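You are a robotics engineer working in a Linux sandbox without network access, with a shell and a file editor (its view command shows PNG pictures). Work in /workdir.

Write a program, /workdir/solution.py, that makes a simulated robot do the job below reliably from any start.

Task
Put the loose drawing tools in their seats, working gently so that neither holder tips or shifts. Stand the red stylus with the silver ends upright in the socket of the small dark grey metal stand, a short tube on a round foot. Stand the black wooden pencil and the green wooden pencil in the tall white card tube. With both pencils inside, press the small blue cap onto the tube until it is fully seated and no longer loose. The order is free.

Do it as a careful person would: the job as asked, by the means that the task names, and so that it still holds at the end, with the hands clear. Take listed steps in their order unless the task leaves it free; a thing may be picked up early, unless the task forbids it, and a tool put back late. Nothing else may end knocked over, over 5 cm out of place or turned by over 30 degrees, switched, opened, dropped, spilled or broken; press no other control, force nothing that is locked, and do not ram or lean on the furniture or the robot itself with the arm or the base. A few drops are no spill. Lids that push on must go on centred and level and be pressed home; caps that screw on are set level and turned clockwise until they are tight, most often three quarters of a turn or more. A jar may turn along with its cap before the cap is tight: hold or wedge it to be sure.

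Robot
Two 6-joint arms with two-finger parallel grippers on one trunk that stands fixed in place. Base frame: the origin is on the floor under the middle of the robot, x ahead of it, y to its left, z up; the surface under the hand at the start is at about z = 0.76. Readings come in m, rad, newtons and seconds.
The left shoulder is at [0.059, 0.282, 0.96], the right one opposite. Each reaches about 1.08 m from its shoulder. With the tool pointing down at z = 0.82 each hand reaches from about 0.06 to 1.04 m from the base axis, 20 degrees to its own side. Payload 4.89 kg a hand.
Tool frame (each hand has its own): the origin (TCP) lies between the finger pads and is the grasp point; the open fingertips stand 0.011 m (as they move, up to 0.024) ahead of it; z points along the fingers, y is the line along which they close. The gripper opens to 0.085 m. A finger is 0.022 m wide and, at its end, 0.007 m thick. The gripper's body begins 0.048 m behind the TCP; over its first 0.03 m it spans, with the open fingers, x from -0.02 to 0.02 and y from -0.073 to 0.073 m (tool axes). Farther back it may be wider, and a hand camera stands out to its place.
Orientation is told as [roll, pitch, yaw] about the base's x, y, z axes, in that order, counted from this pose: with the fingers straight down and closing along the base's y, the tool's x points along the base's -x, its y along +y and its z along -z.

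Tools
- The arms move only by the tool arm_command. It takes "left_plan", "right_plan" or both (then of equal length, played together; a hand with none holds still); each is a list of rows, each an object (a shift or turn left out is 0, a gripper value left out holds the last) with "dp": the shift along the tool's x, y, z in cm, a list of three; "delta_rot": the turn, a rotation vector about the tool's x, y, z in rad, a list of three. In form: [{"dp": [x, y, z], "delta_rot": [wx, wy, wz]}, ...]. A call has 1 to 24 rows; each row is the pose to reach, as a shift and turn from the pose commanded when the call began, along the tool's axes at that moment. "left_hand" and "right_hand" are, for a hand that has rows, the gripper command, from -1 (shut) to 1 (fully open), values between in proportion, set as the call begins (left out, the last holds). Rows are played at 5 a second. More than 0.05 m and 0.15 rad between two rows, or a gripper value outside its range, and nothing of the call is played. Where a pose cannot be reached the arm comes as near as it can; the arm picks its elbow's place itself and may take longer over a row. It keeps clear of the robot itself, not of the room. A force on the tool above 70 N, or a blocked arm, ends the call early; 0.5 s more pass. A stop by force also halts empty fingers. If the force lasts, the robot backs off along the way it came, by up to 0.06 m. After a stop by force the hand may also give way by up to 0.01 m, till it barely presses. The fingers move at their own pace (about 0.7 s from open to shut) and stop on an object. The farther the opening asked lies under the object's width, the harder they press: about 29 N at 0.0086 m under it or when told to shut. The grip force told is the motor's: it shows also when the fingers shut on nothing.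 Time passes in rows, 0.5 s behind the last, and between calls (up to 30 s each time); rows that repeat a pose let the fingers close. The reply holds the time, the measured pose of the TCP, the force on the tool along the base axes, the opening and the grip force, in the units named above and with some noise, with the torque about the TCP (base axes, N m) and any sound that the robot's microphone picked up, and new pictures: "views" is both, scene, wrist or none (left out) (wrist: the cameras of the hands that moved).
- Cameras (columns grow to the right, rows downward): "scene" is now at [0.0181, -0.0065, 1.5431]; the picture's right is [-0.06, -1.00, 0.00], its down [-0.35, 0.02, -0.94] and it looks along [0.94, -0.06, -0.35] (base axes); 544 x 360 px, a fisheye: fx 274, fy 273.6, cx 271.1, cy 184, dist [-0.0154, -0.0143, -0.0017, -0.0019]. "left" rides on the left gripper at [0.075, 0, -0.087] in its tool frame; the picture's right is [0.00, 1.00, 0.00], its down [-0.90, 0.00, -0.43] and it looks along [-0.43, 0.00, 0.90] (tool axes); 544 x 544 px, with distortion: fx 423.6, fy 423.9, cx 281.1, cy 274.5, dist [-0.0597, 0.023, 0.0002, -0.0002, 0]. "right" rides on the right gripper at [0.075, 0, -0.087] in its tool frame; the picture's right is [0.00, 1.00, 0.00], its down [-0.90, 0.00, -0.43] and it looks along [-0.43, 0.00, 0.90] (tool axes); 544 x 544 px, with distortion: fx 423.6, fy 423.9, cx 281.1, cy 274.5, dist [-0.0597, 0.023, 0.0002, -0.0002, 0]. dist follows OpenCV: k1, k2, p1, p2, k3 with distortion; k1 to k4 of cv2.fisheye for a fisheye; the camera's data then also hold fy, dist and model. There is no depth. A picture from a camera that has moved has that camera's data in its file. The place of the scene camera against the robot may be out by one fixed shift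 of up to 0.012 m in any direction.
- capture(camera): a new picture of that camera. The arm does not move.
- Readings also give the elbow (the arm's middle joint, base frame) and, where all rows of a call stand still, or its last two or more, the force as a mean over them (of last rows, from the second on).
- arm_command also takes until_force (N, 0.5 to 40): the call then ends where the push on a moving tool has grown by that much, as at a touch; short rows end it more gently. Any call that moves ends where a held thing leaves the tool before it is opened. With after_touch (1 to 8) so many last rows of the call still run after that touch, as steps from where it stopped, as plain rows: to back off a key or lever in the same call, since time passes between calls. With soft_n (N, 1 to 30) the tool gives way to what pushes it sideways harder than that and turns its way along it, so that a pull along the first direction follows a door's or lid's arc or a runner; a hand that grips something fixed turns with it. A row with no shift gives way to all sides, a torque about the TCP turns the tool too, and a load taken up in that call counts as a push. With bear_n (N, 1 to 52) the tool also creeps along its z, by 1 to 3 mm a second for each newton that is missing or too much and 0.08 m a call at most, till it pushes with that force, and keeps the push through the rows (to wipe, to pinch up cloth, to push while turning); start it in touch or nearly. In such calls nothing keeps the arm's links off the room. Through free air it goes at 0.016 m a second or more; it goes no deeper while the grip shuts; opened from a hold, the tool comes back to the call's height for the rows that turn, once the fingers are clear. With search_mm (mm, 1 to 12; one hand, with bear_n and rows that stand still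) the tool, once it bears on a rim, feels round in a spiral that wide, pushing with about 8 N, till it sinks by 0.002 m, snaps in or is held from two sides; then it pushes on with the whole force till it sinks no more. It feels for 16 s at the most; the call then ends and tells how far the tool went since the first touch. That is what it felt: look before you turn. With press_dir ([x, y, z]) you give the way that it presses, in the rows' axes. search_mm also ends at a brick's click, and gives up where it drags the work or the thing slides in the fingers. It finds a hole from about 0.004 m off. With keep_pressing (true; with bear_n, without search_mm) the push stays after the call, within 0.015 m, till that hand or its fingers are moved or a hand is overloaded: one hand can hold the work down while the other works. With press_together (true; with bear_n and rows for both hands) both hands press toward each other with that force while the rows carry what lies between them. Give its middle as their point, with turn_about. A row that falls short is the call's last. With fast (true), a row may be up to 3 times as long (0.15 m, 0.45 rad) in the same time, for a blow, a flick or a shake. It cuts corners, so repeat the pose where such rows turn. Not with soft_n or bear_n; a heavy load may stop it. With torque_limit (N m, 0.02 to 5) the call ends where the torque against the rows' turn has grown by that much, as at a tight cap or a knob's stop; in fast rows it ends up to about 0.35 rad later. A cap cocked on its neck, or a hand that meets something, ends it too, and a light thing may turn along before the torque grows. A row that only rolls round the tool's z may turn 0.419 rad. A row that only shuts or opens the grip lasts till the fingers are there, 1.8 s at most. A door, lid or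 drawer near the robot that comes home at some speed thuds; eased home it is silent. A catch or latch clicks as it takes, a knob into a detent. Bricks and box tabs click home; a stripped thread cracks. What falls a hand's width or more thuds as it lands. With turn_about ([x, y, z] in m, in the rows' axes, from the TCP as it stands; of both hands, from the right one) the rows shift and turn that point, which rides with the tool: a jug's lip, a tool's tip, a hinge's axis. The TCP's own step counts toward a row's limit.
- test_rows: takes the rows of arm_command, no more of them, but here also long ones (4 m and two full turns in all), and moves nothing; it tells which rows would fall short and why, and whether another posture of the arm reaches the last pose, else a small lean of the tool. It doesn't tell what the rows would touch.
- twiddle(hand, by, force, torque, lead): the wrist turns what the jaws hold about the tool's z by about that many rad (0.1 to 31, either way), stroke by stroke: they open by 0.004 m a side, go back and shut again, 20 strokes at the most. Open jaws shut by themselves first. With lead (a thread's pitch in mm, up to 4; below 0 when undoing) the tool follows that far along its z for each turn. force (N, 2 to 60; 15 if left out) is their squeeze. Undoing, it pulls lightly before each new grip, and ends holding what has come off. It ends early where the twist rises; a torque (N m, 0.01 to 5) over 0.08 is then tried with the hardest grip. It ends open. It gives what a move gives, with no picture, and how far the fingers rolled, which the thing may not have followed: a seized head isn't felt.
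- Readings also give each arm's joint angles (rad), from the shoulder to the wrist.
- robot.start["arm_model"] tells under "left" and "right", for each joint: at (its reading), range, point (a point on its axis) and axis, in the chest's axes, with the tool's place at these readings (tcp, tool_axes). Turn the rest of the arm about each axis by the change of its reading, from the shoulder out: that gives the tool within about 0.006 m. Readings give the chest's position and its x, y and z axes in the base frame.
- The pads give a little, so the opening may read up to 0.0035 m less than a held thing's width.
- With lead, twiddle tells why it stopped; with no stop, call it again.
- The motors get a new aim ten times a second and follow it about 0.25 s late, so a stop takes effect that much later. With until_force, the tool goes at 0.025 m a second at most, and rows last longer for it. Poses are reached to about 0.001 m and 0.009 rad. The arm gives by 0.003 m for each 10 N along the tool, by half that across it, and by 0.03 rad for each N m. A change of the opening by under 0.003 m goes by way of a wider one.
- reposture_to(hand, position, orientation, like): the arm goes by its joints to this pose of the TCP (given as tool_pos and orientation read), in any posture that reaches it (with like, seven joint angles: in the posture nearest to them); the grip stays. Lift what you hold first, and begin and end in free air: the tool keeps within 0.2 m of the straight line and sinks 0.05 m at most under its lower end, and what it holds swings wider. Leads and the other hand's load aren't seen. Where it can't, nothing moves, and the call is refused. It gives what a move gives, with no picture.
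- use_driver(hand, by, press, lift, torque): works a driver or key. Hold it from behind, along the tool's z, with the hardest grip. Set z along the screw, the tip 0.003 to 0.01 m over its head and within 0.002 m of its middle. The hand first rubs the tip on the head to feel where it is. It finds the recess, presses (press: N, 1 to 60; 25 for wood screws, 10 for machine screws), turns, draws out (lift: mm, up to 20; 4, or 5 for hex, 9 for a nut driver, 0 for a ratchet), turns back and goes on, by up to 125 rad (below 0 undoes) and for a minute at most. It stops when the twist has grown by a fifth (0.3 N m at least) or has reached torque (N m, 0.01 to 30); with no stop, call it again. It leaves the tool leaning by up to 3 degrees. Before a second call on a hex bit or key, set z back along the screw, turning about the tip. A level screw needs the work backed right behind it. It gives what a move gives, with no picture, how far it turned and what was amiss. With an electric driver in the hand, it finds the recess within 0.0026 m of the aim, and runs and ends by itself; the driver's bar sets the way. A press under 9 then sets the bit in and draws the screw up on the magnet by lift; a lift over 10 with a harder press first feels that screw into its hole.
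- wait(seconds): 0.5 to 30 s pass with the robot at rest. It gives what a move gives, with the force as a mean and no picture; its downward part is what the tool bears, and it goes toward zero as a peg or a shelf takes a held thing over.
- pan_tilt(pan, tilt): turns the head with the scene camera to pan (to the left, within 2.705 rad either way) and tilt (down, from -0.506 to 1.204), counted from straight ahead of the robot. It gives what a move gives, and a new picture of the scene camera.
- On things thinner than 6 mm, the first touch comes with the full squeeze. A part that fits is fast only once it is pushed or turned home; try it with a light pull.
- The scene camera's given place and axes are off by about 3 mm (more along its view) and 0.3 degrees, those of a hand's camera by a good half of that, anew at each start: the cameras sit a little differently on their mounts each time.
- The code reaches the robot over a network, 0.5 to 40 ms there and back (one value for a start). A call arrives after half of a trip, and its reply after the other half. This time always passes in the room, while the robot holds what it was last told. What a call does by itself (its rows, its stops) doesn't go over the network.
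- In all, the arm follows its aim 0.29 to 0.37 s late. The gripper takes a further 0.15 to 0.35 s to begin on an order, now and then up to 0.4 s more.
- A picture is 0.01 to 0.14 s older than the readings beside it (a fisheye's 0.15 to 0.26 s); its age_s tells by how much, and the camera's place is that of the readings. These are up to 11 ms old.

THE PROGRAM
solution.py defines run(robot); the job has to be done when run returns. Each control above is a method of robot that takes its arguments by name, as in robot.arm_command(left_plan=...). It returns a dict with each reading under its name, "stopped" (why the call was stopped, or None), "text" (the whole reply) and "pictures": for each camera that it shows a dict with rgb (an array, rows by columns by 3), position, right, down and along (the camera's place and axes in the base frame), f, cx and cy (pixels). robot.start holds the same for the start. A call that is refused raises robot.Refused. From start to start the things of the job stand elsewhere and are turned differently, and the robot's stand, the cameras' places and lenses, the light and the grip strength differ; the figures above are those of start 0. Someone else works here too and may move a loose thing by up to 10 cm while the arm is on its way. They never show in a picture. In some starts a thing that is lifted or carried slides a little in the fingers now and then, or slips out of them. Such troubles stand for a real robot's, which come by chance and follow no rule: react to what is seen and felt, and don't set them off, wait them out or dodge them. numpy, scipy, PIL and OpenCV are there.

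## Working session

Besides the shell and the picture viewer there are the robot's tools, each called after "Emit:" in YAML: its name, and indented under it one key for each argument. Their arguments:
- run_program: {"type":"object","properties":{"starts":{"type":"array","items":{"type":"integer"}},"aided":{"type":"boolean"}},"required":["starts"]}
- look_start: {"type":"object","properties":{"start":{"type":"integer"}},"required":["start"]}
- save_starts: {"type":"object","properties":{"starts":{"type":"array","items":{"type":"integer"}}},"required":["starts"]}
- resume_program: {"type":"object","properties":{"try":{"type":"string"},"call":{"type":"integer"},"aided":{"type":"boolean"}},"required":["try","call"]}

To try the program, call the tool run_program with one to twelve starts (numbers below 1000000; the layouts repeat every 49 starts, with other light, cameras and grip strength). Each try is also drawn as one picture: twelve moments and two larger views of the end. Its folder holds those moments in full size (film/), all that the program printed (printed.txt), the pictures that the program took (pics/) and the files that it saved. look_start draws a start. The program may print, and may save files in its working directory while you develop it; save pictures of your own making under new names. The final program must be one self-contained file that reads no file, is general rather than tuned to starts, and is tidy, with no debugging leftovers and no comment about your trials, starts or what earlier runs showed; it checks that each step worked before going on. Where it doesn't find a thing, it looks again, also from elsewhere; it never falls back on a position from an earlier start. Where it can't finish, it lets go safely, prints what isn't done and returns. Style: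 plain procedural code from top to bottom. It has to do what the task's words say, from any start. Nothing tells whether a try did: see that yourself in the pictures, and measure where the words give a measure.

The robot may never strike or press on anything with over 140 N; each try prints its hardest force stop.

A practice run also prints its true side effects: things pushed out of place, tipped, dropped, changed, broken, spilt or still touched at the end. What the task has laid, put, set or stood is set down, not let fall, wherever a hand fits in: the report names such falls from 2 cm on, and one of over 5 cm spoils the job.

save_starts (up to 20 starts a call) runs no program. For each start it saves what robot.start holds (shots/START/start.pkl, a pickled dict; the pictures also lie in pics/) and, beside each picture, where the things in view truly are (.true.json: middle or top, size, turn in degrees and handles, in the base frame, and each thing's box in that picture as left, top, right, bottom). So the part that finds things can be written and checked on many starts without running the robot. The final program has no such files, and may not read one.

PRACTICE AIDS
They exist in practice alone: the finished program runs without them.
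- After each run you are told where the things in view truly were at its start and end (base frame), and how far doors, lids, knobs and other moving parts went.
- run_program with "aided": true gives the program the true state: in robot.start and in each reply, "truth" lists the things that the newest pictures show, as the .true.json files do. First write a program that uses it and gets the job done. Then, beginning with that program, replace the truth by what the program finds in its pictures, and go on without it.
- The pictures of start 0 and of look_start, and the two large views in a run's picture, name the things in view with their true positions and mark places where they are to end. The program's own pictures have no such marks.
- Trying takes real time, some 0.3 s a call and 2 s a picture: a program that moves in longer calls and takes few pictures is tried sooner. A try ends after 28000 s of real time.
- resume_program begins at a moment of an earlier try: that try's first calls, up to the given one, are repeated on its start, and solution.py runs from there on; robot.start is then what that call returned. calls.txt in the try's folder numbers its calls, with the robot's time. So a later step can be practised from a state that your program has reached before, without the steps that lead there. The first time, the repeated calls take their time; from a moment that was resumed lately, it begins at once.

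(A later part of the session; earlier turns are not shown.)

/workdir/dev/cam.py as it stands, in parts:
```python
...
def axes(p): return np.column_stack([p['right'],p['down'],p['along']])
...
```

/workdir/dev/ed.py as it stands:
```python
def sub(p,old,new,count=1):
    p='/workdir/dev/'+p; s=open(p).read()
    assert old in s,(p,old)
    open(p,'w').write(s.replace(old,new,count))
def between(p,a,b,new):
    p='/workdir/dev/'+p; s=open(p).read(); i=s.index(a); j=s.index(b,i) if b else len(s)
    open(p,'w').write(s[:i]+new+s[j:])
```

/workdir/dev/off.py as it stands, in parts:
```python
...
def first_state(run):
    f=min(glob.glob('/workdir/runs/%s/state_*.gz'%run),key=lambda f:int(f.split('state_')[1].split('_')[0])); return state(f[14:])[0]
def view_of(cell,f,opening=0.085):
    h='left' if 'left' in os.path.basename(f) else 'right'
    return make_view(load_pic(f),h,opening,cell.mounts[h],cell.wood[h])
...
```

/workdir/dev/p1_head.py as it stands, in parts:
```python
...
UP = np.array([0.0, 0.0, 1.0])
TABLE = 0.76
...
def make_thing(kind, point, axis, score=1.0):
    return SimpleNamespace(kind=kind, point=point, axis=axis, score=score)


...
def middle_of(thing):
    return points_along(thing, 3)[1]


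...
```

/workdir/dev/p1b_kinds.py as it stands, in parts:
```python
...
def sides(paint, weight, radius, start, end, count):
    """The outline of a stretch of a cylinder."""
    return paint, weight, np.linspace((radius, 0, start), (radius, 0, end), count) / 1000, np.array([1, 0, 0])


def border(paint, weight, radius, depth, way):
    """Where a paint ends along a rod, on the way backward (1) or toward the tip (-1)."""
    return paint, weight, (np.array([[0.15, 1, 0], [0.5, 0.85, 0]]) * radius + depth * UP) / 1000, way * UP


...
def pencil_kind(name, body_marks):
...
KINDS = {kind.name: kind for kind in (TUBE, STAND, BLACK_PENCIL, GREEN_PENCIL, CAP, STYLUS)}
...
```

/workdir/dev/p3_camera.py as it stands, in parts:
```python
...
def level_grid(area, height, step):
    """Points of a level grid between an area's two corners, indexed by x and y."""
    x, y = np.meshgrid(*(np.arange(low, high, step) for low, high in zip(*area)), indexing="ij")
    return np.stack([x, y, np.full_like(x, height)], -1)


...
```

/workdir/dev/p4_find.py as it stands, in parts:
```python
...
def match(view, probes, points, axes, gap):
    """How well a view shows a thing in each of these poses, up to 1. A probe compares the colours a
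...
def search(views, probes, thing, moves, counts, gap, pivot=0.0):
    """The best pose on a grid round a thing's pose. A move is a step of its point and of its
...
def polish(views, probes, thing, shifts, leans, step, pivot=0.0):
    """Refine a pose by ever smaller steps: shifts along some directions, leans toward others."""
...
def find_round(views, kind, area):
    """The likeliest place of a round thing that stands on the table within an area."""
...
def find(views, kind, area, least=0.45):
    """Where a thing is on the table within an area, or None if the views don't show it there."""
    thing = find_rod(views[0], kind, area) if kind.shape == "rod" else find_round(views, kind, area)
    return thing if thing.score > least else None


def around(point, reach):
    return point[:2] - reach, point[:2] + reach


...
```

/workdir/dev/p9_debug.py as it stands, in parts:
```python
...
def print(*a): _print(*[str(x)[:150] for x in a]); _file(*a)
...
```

View /tmp/s.png

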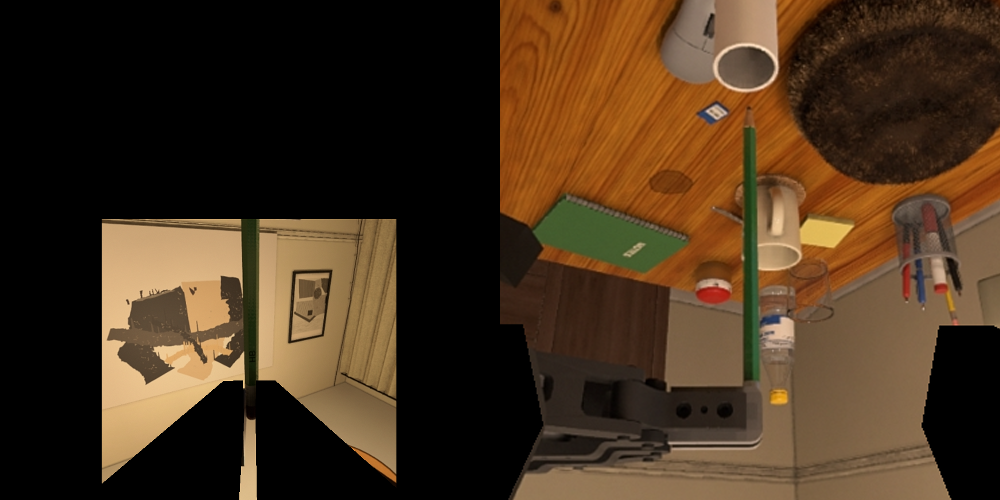

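```bash
cd /workdir/dev && cat >> off.py <<'E'
def pic_at(run,n):
    caps=[int(l.split()[0]) for l in open('/workdir/runs/%s/calls.txt'%run) if 'capture' in l]
    fs=[f for f in sorted(glob.glob('/workdir/runs/%s/pics/*.png'%run)) if not os.path.basename(f).startswith('000')]
    return fs[caps.index(n)]
E
cat > t_close.py <<'E'
exec(open('/workdir/dev/off.py').read())
import re
rows=[]
for run in sys.argv[1:]:
    cell=first_state(run); L=open('/workdir/runs/%s/log.txt'%run).read().split('\n'); prev=None; out=[]
    for i,l in enumerate(L):
        m=re.match(r'\[(\d+) t=\d+\]\s+find (black pencil|green pencil|stylus|cap|tube|stand) ',l)
        if 'PICK' in l or 'SEEK' in l or ' over ' in l: prev='PICK' if 'PICK' in l else 'SEEK' if 'SEEK' in l else 'over'
        if m and L[i+1].startswith('        truth'):
            name=m.group(2); kind=KINDS[name]; T=[]
            for t in L[i+1:i+4]:
                if not t.startswith('        truth'): break
                T.append(np.array(re.search(r'\[(.*?)\]',t).group(1).split(','),float))
            old=re.search(r'mid \[(.*?)\]',l); c=np.array(old.group(1).split(),float) if old else T[0]
            T=min(T,key=lambda t:np.linalg.norm(t-c))
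            n=int(m.group(1)); n=n-1 if prev=='over' else n
            v=view_of(cell,pic_at(run,n),kind.opening if prev=='PICK' else 0.085)
            r=find([v],kind,around(T+0.003,0.05 if prev=='PICK' else 0.2),least=-1); d=1000*(middle_of(r)-T)
            e=(d@r.axis,d@np.cross(UP,r.axis)) if kind.shape=='rod' else d[:2]
            out.append('%s%s %.2f(%.0f,%.0f)'%('' if prev=='PICK' else '~',name[:3] if name!='stand' else 'STA',r.score,*e))
    print(run[4:],' '.join(out),flush=True)
E
python3 t_close.py $(cd ../runs; ls -d 030_*) > /tmp/before.txt
python3 - <<'E'
from ed import *
between('p1b_kinds.py','def pencil_kind','STYLUS = ','''def pencil_kind(name, body_paint, body_marks):
    ends = [border(body_paint, 0.1, 3.7, 149, 1), border(body_paint, 0.1, 3.3, 15, -1)]
    return SimpleNamespace(
        name=name, shape="rod", length=0.172, radius=0.004, body=(0.015, 0.149), holder="tube",
        opening=0.028, widths=(0.0045, 0.0105),
        marks=body_marks + ends + [sides("grey", 0.1, 3.7, 152, 160, 2), sides("pink", 0.1, 3.5, 165, 169, 2),
                                   border("pink", 0.1, 3.5, 162.5, -1), border("cool", 0.1, 0, 172, 1)],
        edges=[sides("any", 0.7, 3.7, 18, 146, 33)] + 2 * ends)


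BLACK_PENCIL = pencil_kind("black pencil", "dark", [sides("grey", 0.35, 3.7, 20, 144, 12),
                                                    sides("dark", 0.15, 3.7, 20, 144, 6),
                                                    sides("green", -0.45, 3.7, 20, 144, 6)])
GREEN_PENCIL = pencil_kind("green pencil", "green", [sides("green", 0.5, 3.7, 20, 144, 12)])
''')
between('p4_find.py','def find_round','def find(','''def find_round(views, kind, area):
    """The likeliest place of a round thing that stands on the table within an area: the best few by
    their marks are placed by their edges, and both count for the score."""
    step, found = 0.006, []
    points = level_grid(area, TABLE + kind.length, step).reshape(-1, 3)
    scores = support(views, kind.marks, points, np.tile(UP, (len(points), 1)), step)
    for _ in range(4):
        thing = make_thing(kind, points[scores.argmax()], UP)
        scores[np.linalg.norm(points - thing.point, axis=1) < 0.03] = -np.inf
        thing = search(views, kind.marks + kind.edges, thing, np.eye(6)[:2] * 0.001, [14, 14], 0.001)
        thing = polish(views, kind.edges, thing, np.eye(3)[:2], [], 0.0007)
        thing.score = (thing.score + support(views, kind.marks, thing.point[None], UP[None], 0.003)[0]) / 2
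        found.append(thing)
    return max(found, key=lambda thing: thing.score)


''')
between('p4_find.py','def best_of','def search','''def support(views, probes, points, axes, gap):
    """How well several views bear out each of these poses; only the three best views count."""
    return np.sort([match(view, probes, points, axes, gap) for view in views], axis=0)[-3:].mean(0)


def best_of(views, probes, kind, points, axes, gap):
    scores = support(views, probes, points, axes, gap)
    best = scores.argmax()
    return make_thing(kind, points[best], axes[best], scores[best])


''')
E
python3 t_close.py $(cd ../runs; ls -d 030_*) > /tmp/after.txt; paste -d'\n' /tmp/before.txt /tmp/after.txt | cut -c1-420
```

```text
start10 bla 0.52(0,-0) ~tub 0.68(1,1) gre 0.68(-0,1) ~tub 0.69(0,1) cap 0.97(0,1) ~tub 0.95(1,2) sty 0.93(-0,2) ~STA 0.81(1,1)
start10 bla 0.52(0,-0) ~tub 0.56(1,1) gre 0.71(-0,1) ~tub 0.57(0,1) cap 0.77(0,1) ~tub 0.76(1,2) sty 0.93(-0,2) ~STA 0.74(1,1)
start11 bla 0.57(1,-0) ~tub 0.66(-0,-1) gre 0.66(2,0) ~gre 0.80(2,-1) gre 0.66(2,-0) ~tub 0.66(-0,-1) cap 0.96(0,-1) ~tub 0.93(-1,-1) sty 0.83(-1,1) ~STA 0.83(-0,-2)
start11 bla 0.57(1,-0) ~tub 0.59(-0,-1) gre 0.69(2,0) ~gre 0.88(3,-0) gre 0.70(2,-0) ~tub 0.59(-0,-1) cap 0.76(0,-1) ~tub 0.73(-1,-1) sty 0.83(-1,1) ~STA 0.76(-0,-2)
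start12 bla 0.65(-1,-1) ~tub 0.57(1,1) gre 0.63(-0,-1) ~gre 0.82(-0,-1) gre 0.62(-0,-1) ~tub 0.72(1,1) cap 0.96(1,1) ~cap 0.86(1,1) cap 0.92(1,0) ~cap 0.94(2,1) cap 0.91(1,1) sty 0.80(-2,1) ~STA 0.92(2,1) ~cap 0.98(1,1) cap 0.89(1,1) ~cap 0.87(2,0) cap 0.91(1,0) ~cap 0.92(-0,1) cap 0.32(5,1) ~cap 0.89(-0,1) cap 0.36(5,1) ~cap 0.84(-0,0) cap 0.96(1,-1)
start12 bla 0.65(-1,-1) ~tub 0.60(1,1) gre 0.64(0,-1) ~gre 0.87(1,-1) gre 0.61(0,-1) ~tub 0.68(1,1) cap 0.81(1,1) ~cap 0.80(1,1) cap 0.78(1,0) ~cap 0.82(2,1) cap 0.76(1,1) sty 0.80(-2,1) ~STA 0.85(2,1) ~cap 0.86(1,1) cap 0.75(1,1) ~cap 0.79(2,0) cap 0.77(1,0) ~cap 0.71(-0,1) cap 0.61(-0,1) ~cap 0.72(-0,1) cap 0.62(-0,1) ~cap 0.69(-0,0) cap 0.64(-1,2)
start13 bla 0.62(0,1) ~tub 0.60(2,3) gre 0.67(-1,-1) ~gre 0.82(-1,-1) gre 0.66(-0,-1) ~tub 0.61(2,2) cap 0.96(2,1) ~tub 0.94(-1,2) sty 0.83(0,4) ~STA 0.75(1,1)
start13 bla 0.62(0,1) ~tub 0.54(2,3) gre 0.75(-1,-1) ~gre 0.89(0,-1) gre 0.68(-0,-1) ~tub 0.55(2,2) cap 0.78(2,1) ~tub 0.76(-1,2) sty 0.83(0,4) ~STA 0.72(1,1)
start14 bla 0.66(-1,-0) ~tub 0.59(0,1) gre 0.64(-0,1) ~gre 0.91(-0,0) gre 0.66(-1,-0) ~tub 0.76(0,1) cap 0.95(1,0) ~cap 0.89(1,-0) cap 0.92(1,0) ~tub 0.80(0,0) sty 0.89(-1,2) ~STA 0.89(1,1)
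start14 bla 0.66(-1,-0) ~tub 0.60(1,1) gre 0.68(-0,1) ~gre 1.02(0,0) gre 0.72(-0,-0) ~tub 0.69(0,1) cap 0.78(1,0) ~cap 0.80(1,-0) cap 0.75(1,0) ~tub 0.75(0,0) sty 0.89(-1,2) ~STA 0.83(1,1)
start15 bla 0.59(-1,2) ~tub 0.52(2,-1) gre 0.66(-2,-1) ~tub 0.52(2,-1) cap 0.95(2,-1) ~tub 0.84(1,-1) ~tub 0.83(1,-1) sty 0.85(-0,0) ~STA 0.92(2,-1)
start15 bla 0.59(-1,2) ~tub 0.51(2,-1) gre 0.67(-1,-1) ~tub 0.52(2,-1) cap 0.76(2,-1) ~tub 0.74(1,-1) ~tub 0.73(1,-1) sty 0.85(-0,0) ~STA 0.84(2,-1)
start16 bla 0.51(-2,-2) ~tub 0.63(0,-2) gre 0.74(-2,1) ~gre 0.83(-1,-2) gre 0.63(-0,-2) ~tub 0.61(0,-1) cap 0.95(1,-2) ~tub 0.93(0,-2) sty 0.92(1,1) ~STA 0.81(0,-2)
start16 bla 0.51(-2,-2) ~tub 0.58(0,-1) gre 0.82(-1,1) ~gre 0.88(1,-2) gre 0.68(0,-2) ~tub 0.57(0,-1) cap 0.77(1,-2) ~tub 0.73(0,-2) sty 0.92(1,1) ~STA 0.78(0,-2)
start17 bla 0.50(0,1) ~bla 0.50(-0,2) ~bla 0.74(0,2) bla 0.67(-0,1) ~tub 0.64(-0,1) gre 0.43(15,0) ~gre 0.74(-0,0) gre 0.48(13,0) ~gre 0.75(-0,1) gre 0.42(13,0) ~gre 0.75(-0,1) gre 0.43(13,0) ~gre 0.74(-0,1) gre 0.54(13,0) sty 0.82(1,3) ~sty 0.92(1,3) sty 0.83(-2,2) ~STA 0.81(0,0) ~gre 0.74(-1,1) gre 0.47(13,0) ~gre 0.75(0,0) gre 0.59(13,0) ~gre 0.74(-0,0) gre 0.43(13,0) ~gre 0.74(-0,0) gre 0.45(32,0) ~gre 0.74(0,1) 
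start17 bla 0.50(0,1) ~bla 0.58(0,2) ~bla 0.84(0,2) bla 0.67(-0,1) ~tub 0.66(-0,1) gre 0.45(-9,-0) ~gre 0.81(-0,0) gre 0.53(-8,-0) ~gre 0.81(0,1) gre 0.54(-8,-0) ~gre 0.82(0,1) gre 0.49(-8,-0) ~gre 0.82(0,1) gre 0.57(-8,-0) sty 0.82(1,3) ~sty 0.92(1,3) sty 0.83(-2,2) ~STA 0.77(0,0) ~gre 0.82(-0,1) gre 0.52(1,0) ~gre 0.82(0,0) gre 0.57(13,0) ~gre 0.82(-0,1) gre 0.49(-9,-0) ~gre 0.81(-0,0) gre 0.41(32,0) ~gre 0.82(1,1)
start18 bla 0.56(0,-0) ~tub 0.74(-0,0) gre 0.59(0,-1) ~tub 0.73(-0,1) cap 0.97(0,0) ~cap 0.95(2,1) cap 0.97(1,1) ~cap 0.93(1,0) cap 0.95(1,0) ~cap 1.00(-0,1) cap 0.93(-0,0) ~cap 0.88(0,1) cap 0.95(0,1) sty 0.83(-2,3) ~STA 0.89(1,0) ~cap 0.93(0,1) cap 0.94(0,1) ~cap 0.98(1,1) cap 0.95(1,1) ~cap 0.90(1,-0) cap 0.92(0,-0) ~cap 0.89(1,0) cap 0.92(1,0) ~cap 0.90(0,0) cap 0.92(0,0)
start18 bla 0.56(0,-0) ~tub 0.60(-0,0) gre 0.61(0,-1) ~tub 0.60(-0,1) cap 0.75(0,0) ~cap 0.80(2,1) cap 0.75(1,1) ~cap 0.79(1,0) cap 0.76(1,0) ~cap 0.82(-0,1) cap 0.76(-0,0) ~cap 0.78(0,1) cap 0.75(0,1) sty 0.83(-2,3) ~STA 0.83(1,0) ~cap 0.80(0,1) cap 0.75(0,1) ~cap 0.79(1,1) cap 0.74(1,1) ~cap 0.78(1,-0) cap 0.75(0,-0) ~cap 0.78(1,0) cap 0.74(1,0) ~cap 0.79(0,0) cap 0.76(0,0)
start9 bla 0.59(2,0) ~bla 0.72(1,-2) bla 0.56(0,-1) ~tub 0.42(1,1) gre 0.61(-1,-1) ~gre 0.79(1,0) gre 0.59(1,-0) ~tub 0.37(1,1) cap 0.98(2,1) ~tub 0.66(1,0) sty 0.87(-2,2) ~sty 0.87(-1,1) sty 0.89(-1,0) ~STA 0.88(2,1)
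start9 bla 0.68(2,0) ~bla 0.80(1,-2) bla 0.56(0,-1) ~tub 0.49(1,1) gre 0.60(-1,-1) ~gre 0.87(2,0) gre 0.65(1,-0) ~tub 0.46(1,1) cap 0.74(2,1) ~tub 0.56(1,0) sty 0.87(-2,2) ~sty 0.87(-1,1) sty 0.89(-1,0) ~STA 0.80(2,1)
```

```bash
cd /workdir/dev && ls && wc -l p*.py && cat p1_head.py p1b_kinds.py
```

```text
L.sh
build.sh
cam.py
e_ins.sh
ed.py
exp.sh
exp2.py
exp2run.py
exp3run.py
exp4run.py
exp5run.py
exp6run.py
grid.py
kin.py
lib.py
mot0.py
off.py
p1_head.py
p1b_kinds.py
p2_motion.py
p3_camera.py
p4_find.py
p5_look.py
p6_plan.py
p7_job.py
p9_debug.py
sheet.py
t_agree.py
t_bare.py
t_cache.py
t_cal.py
t_cal2.py
t_cap.py
t_close.py
t_col.py
t_cover.py
t_dip.py
t_find.py
t_mosaic.py
t_plan.py
testkin.py
z.py
  251 p1_head.py
   74 p1b_kinds.py
  207 p2_motion.py
  113 p3_camera.py
  147 p4_find.py
  167 p5_look.py
  200 p6_plan.py
  299 p7_job.py
  130 p9_debug.py
 1588 total
"""Put both pencils in the card tube, press its cap home and stand the stylus in its stand.

The hand cameras survey the desk and calibrate themselves on its grain. Each thing is looked at
again before it is grasped and is measured in the hand before it goes into its holder.

A pose is a pair (position, axes). A thing has a kind, a point (a rod's tip, or the middle of a
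round thing's top) and an axis (toward the tip, or upward). All that is known is kept in `cell`.
"""
from itertools import combinations, product
from types import SimpleNamespace

import cv2
import numpy as np
from scipy.spatial.transform import Rotation

UP = np.array([0.0, 0.0, 1.0])
TABLE = 0.76
CEILING = 1.6
CLUTTER_HEIGHT = 0.07

# The part of the desk that is searched, and the part that is mostly bare wood.
DESK = ((0.44, -0.64), (1.12, 0.68))
OPEN_DESK = ((0.59, -0.55), (0.97, 0.55))

# The arms: link lengths, joint limits with a margin, and the hand camera's nominal pose.
SIDE = {"left": 1.0, "right": -1.0}
OTHER = {"left": "right", "right": "left"}
ARM_BASE = np.array([0.06, 0.42, 0.96])
UPPER_ARM, FOREARM, WRIST_OFFSET, WRIST_LINK, TOOL_LINK = 0.425, 0.3922, 0.134, 0.1, 0.242
JOINT_LOW = np.array([-2.9, -1.55, 0.22, -1.05, 0.35, -3.02])
JOINT_HIGH = np.array([2.9, 1.85, 2.75, 4.65, 2.79, 3.02])
TOOL_DOWN = np.diag([-1.0, 1.0, -1.0])
CAMERA_PLACE = np.array([0.075, 0.0, -0.087])
CAMERA_LEAN = 0.4436
CAMERA_AXES = Rotation.from_euler("zy", [np.pi / 2, -CAMERA_LEAN]).as_matrix()
FULL_OPENING = 0.085
PAD_HALF_WIDTH = 0.011

# The left hand's survey (the right one's is its mirror image): the spot that the camera faces,
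# its distance, and its azimuth, lean and spin in degrees.
SURVEY = [(0.76, 0.43, 0.52, 10, 10, 0), (0.98, 0.43, 0.52, 20, 28, -10), (0.96, 0.28, 0.52, -20, 25, 20),
          (0.74, 0.15, 0.5, 0, 15, 0), (0.8, 0.14, 0.5, 40, 40, 60), (0.6, 0.3, 0.52, 10, 0, -80),
          (0.68, 0.28, 0.44, 0, 8, -150)]

# Ways to take the cap: cost, the fingers' tilt in degrees and their spin, and how far back from the
# cap's middle and under its top their lowest corner goes.
CAP_GRASPS = [(0, 0, 0, 0, 0.0036), (1, 20, 0, 0.003, 0.0046), (2, 20, np.pi, 0.003, 0.0046),
              (2.5, 36, 0, 0.001, 0.005), (4, 50, np.pi, -0.0005, 0.005)]

# The cap's way into the tube: how far the middle of its underside is from the mouth's middle toward the
# side that dips, how high over the rim, and its tilt in degrees.
CAP_WAY = [(-0.004, 0.016, 25), (-0.004, 0.0035, 25), (0.002, 0.0033, 25), (0.0018, 0.0006, 15), (0.001, -0.0015, 7),
           (0, -0.003, 0), (0, -0.0042, 0)]

# Presses on the cap, made in turn until it snaps: the spot's offset from the cap's middle and the most force.
# Those near the edge level a cap that sits cocked.
PRESSES = [((0, 0), 17), ((0, 0), 20), ((0.012, 0), 12), ((-0.006, 0.0105), 12), ((-0.006, -0.0105), 12),
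           ((0, 0), 20), ((0, 0), 25)]

# Fingers that stand closer than this hold the cap by its plug.
FLANGE_WIDTH = 0.0317

HOVER = 0.07
ATTEMPTS = 5
ROUNDS = 2

# Forces in newtons: a touch that stands out from the sensor's noise, and what the cap's plug may take
# to enter the tube.
TOUCH = 5
PLUG_FORCE = 9


class Trouble(Exception):
    """A step did not go as it should; the text says what was seen or felt."""


# ---------------------------------------------------------------- geometry

def unit(v):
    return np.asarray(v, float) / np.linalg.norm(v)


def heading(angle):
    return np.array([np.cos(angle), np.sin(angle), 0.0])


def bearing(v):
    return np.arctan2(v[1], v[0])


def circle(count):
    """So many evenly spread angles."""
    return np.arange(count) * 2 * np.pi / count


def turn(vector):
    return Rotation.from_rotvec(vector).as_matrix()


def angle_between(a, b):
    return np.arctan2(np.linalg.norm(np.cross(a, b)), a @ b)


def turn_between(a, b):
    """The smallest turn that takes direction a to direction b."""
    axis = np.cross(a, b)
    return turn(axis / max(np.linalg.norm(axis), 1e-12) * angle_between(a, b))


def straight(start, end, step, turn_step=0.12):
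    """Poses along the straight line from one pose (left out) to another."""
    shift, twist = end[0] - start[0], Rotation.from_matrix(start[1].T @ end[1]).as_rotvec()
    count = int(np.ceil(max(np.linalg.norm(shift) / step, np.linalg.norm(twist) / turn_step, 1e-6)))
    return [(start[0] + shift * t, start[1] @ turn(twist * t)) for t in np.arange(1, count + 1) / count]


def shifted(pose, shift):
    return pose[0] + shift, pose[1]


def pose_gap(a, b):
    return np.linalg.norm(a[0] - b[0]) + 0.2 * Rotation.from_matrix(a[1].T @ b[1]).magnitude()


def make_thing(kind, point, axis, score=1.0):
    return SimpleNamespace(kind=kind, point=point, axis=axis, score=score)


def points_along(thing, count):
    return thing.point - np.linspace(0, thing.kind.length, count)[:, None] * thing.axis


def middle_of(thing):
    return points_along(thing, 3)[1]


def in_tool(pose, thing):
    """A thing in the frame of a tool at this pose; held, it is that tool's load."""
    return make_thing(thing.kind, (thing.point - pose[0]) @ pose[1], thing.axis @ pose[1])


def carried(pose, load):
    """Where a load is with the tool at this pose."""
    return make_thing(load.kind, pose[0] + pose[1] @ load.point, pose[1] @ load.axis)


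def placing(load, axes, point, axis):
    """The tool pose, turned as little as may be from these axes, that gives a load this point and axis."""
    axes = turn_between(axes @ load.axis, axis) @ axes
    return point - axes @ load.point, axes


# ---------------------------------------------------------------- the arms

def tool_axes(azimuth, tilt, spin=0.0):
    """Fingers tilted from straight down toward an azimuth; with no spin the camera trails."""
    return turn(azimuth * UP) @ turn([0, -tilt, 0]) @ TOOL_DOWN @ turn(spin * UP)


def camera_pose(target, distance, azimuth, lean, spin, dip=0.0):
    """The tool pose from which its camera sees a target along a line that leans from straight down.
    With dip, the target shows that far from the picture's middle, away from the fingers."""
    facing = tool_axes(azimuth, lean, spin)
    axes = facing @ turn([0, CAMERA_LEAN - dip, 0])
    return np.asarray(target) - distance * facing[:, 2] - axes @ CAMERA_PLACE, axes


def finger_reach(opening):
    """How far the fingertips stand ahead of the TCP at this opening."""
    return np.sqrt(0.057 ** 2 - (opening / 2 - 0.006) ** 2) - 0.033


def fingertips_at(spot, axes, opening):
    """The tool pose that puts the lowest point of the fingertips' ends round a spot."""
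    edge = -PAD_HALF_WIDTH * np.round(np.clip(axes[2, 0] / 0.2, -1, 1))
    return spot - axes @ [edge, 0, finger_reach(opening)], axes


def arm_base(hand):
    return ARM_BASE * [1, SIDE[hand], 1]


def arm_frames(hand, q):
    """Joint centres, the inward direction and the tool pose for rows of joint angles."""
    side = SIDE[hand]
    pan, lift, bend, pitch, swing, roll = np.atleast_2d(q).T[:, :, None]
    out = np.hstack([np.cos(pan), -side * np.sin(pan), 0 * pan])
    inward = side * np.cross(out, UP)
    elbow = arm_base(hand) + UPPER_ARM * (np.sin(lift) * out + np.cos(lift) * UP)
    wrist = elbow + FOREARM * (np.sin(lift + bend) * out + np.cos(lift + bend) * UP)
    slope = lift + bend - pitch
    link = np.cos(slope) * out - np.sin(slope) * UP
    knuckle = wrist + WRIST_OFFSET * inward + WRIST_LINK * link
    z = np.cos(swing) * inward - np.sin(swing) * (np.sin(slope) * out + np.cos(slope) * UP)
    x = side * np.sin(roll) * np.cross(z, link) - np.cos(roll) * link
    return SimpleNamespace(elbow=elbow, wrist=wrist, knuckle=knuckle, inward=inward, link=link,
                           tcp=knuckle + TOOL_LINK * z, axes=np.stack([x, np.cross(z, x), z], -1))


def solve_arm(hand, pose):
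    """Joint angles (elbow up) that give this tool pose, or None where there are none."""
    side, (place, axes) = SIDE[hand], pose
    x, z = axes[:, 0], axes[:, 2]
    knuckle = place - TOOL_LINK * z - arm_base(hand)
    radius = np.hypot(*knuckle[:2])
    if radius < 2 * WRIST_OFFSET:
        return None
    azimuth = bearing(knuckle) + side * np.arcsin(WRIST_OFFSET / radius)
    out, inward = heading(azimuth), heading(azimuth - side * np.pi / 2)
    slope = np.arctan2(-z @ out, -z[2])
    link = np.cos(slope) * out - np.sin(slope) * UP
    wrist = knuckle - WRIST_LINK * link
    cosine = ((wrist @ out) ** 2 + wrist[2] ** 2 - UPPER_ARM ** 2 - FOREARM ** 2) / (2 * UPPER_ARM * FOREARM)
    if abs(cosine) > 1:
        return None
    bend = np.arccos(cosine)
    lift = np.arctan2(wrist @ out, wrist[2]) - np.arctan2(FOREARM * np.sin(bend), UPPER_ARM + FOREARM * cosine)
    q = np.array([-side * azimuth, lift, bend, (lift + bend - slope + 1.33) % (2 * np.pi) - 1.33,
                  np.arccos(np.clip(z @ inward, -1, 1)), np.arctan2(side * x @ np.cross(z, link), -x @ link)])
    return q if np.all((q > JOINT_LOW) & (q < JOINT_HIGH)) else None


def postures(hand, poses):
    """Joint angles along straight lines through these poses, or None if the arm can't follow."""
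    if solve_arm(hand, poses[0]) is None:
        return None
    fine = poses[:1] + [pose for a, b in zip(poses, poses[1:]) for pose in straight(a, b, 0.04)]
    q = [solve_arm(hand, pose) for pose in fine]
    if any(posture is None for posture in q) or np.abs(np.diff(q, axis=0)).max(initial=0) > 0.6:
        return None
    return np.array(q)


def strain(q):
    """A cost that grows as postures come near a straight elbow or a joint's end."""
    q = np.atleast_2d(q)
    return np.maximum(0.4 - np.minimum(q - JOINT_LOW, JOINT_HIGH - q).min(0), 0).sum()


def pose_of(cell, hand):
    """The tool's measured pose."""
    axes = Rotation.from_euler("xyz", cell.reply[hand + "_orientation"]).as_matrix() @ TOOL_DOWN
    return np.array(cell.reply[hand + "_tool_pos"]) + cell.mounts[hand][6:], axes


def joints_of(cell, hand):
    return np.delete(cell.reply[hand + "_joint angles"], 2)


def opening_of(cell, hand):
    return cell.reply[hand + "_grip_width"]


# ---------------------------------------------------------------- what the things look like

# Paints: weights on the log of red, green and blue, scaled so that a part differs from the wood by
# about 1, and the value under which differences don't count.
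PAINTS = {"dark": ((0, -1.7, 0), -9), "light": ((0, 1.7, 0), -9), "grey": ((-2.2, 1.8, 0.4), -9),
          "green": ((-1.7, 2.3, -0.6), 0.25), "red": ((2, -2.7, 0.7), -9), "pink": ((4.5, -6.1, 1.6), -9),
          "cool": ((-0.5, 0, 0.5), -9), "blue": ((-2, 0, 2), 2.3)}


# Probes: a paint, a weight, points of an edge and the way out of the paint there. Their frame is
# (across the line of sight, toward the camera, back along the thing's axis); lengths come in mm.
def sides(paint, weight, radius, start, end, count):
    """The outline of a stretch of a cylinder."""
    return paint, weight, np.linspace((radius, 0, start), (radius, 0, end), count) / 1000, np.array([1, 0, 0])


def border(paint, weight, radius, depth, way):
    """Where a paint ends along a rod, on the way backward (1) or toward the tip (-1)."""
    return paint, weight, (np.array([[0.15, 1, 0], [0.5, 0.85, 0]]) * radius + depth * UP) / 1000, way * UP


def arc(paint, weight, radius, depth, start, end, count):
    """A piece of a circle round the axis, between angles counted from the side nearest the camera."""
    outward = np.array([heading(np.radians(90 - angle)) for angle in np.linspace(start, end, count)])
    return paint, weight, (radius * outward + depth * UP) / 1000, outward


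# Kinds: marks tell a thing from others and edges place it exactly; a holder's first two edges are at its
# mouth. A rod's body is its painted stretch; a round thing's outline is (radius, depth under its top)
# of cylinders that cover it. The fingers come at a thing with an opening and hold it between two widths.
def pencil_kind(name, body_paint, body_marks):
    ends = [border(body_paint, 0.1, 3.7, 149, 1), border(body_paint, 0.1, 3.3, 15, -1)]
    return SimpleNamespace(
        name=name, shape="rod", length=0.172, radius=0.004, body=(0.015, 0.149), holder="tube",
        opening=0.028, widths=(0.0045, 0.0105),
        marks=body_marks + ends + [sides("grey", 0.1, 3.7, 152, 160, 2), sides("pink", 0.1, 3.5, 165, 169, 2),
                                   border("pink", 0.1, 3.5, 162.5, -1), border("cool", 0.1, 0, 172, 1)],
        edges=[sides("any", 0.7, 3.7, 18, 146, 33)] + 2 * ends)


BLACK_PENCIL = pencil_kind("black pencil", "dark", [sides("grey", 0.35, 3.7, 20, 144, 12),
                                                    sides("dark", 0.15, 3.7, 20, 144, 6),
                                                    sides("green", -0.45, 3.7, 20, 144, 6)])
GREEN_PENCIL = pencil_kind("green pencil", "green", [sides("green", 0.5, 3.7, 20, 144, 12)])
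STYLUS = SimpleNamespace(
    name="stylus", shape="rod", length=0.121, radius=0.0045, body=(0.014, 0.087), holder="stand",
    opening=0.028, widths=(0.0055, 0.0115),
    marks=[sides("red", 0.45, 4.5, 18, 76, 8), sides("grey", 0.2, 4.5, 92, 118, 4), border("red", 0.15, 4.5, 14, -1),
           border("red", 0.15, 4.5, 87, 1), border("grey", 0.05, 0, 121, 1)],
    edges=[sides("red", 0.35, 4.5, 16, 84, 18), sides("any", 0.25, 4.5, 16, 118, 26),
           border("red", 0.2, 4.4, 14, -1), border("red", 0.2, 4.5, 87, 1)])
CAP = SimpleNamespace(
    name="cap", shape="round", length=0.01, radius=0.01725, outline=[(0.018, 0)], holder="tube",
    opening=0.046, widths=(0.027, 0.037),
    marks=[arc("blue", 1.0, 16.8, 2, 10, 170, 7)],
    edges=[arc("sharp", 0.35, 17.25, 0.1, 92, 178, 14), arc("sharp", 0.35, 16, 9.9, 2, 70, 12),
           arc("sharp", 0.3, 14.1, 0, 92, 178, 12)])
TUBE = SimpleNamespace(
    name="tube", shape="round", length=0.2, radius=0.0185, outline=[(0.02, -0.004)], depth=0.196,
    marks=[sides("grey", 0.7, 18.5, 10, 190, 7), arc("grey", 0.15, 18.5, 199, 10, 60, 2),
           arc("grey", 0.15, 18.5, 0, 120, 170, 2)],
    edges=[arc("dark", 0.35, 16.5, 0, 10, 170, 12), arc("light", 0.35, 18.5, 0, 10, 170, 12),
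           sides("grey", 0.3, 18.5, 10, 190, 10)])
STAND = SimpleNamespace(
    name="stand", shape="round", length=0.05, radius=0.024, outline=[(0.025, 0.038), (0.012, 0)], depth=0.042,
    marks=[arc("grey", 0.45, 24, 46, 20, 110, 4), sides("dark", 0.3, 10.5, 6, 24, 2),
           arc("dark", 0.25, 7, 0, 90, 160, 2)],
    edges=[arc("dark", 0.55, 6.5, 0, 10, 170, 9), sides("dark", 0.15, 10, 4, 20, 4),
           arc("grey", 0.3, 24, 46, 10, 120, 8)])
KINDS = {kind.name: kind for kind in (TUBE, STAND, BLACK_PENCIL, GREEN_PENCIL, CAP, STYLUS)}
PENCILS = ("black pencil", "green pencil")
LOOSE = (*PENCILS, "cap", "stylus")
```

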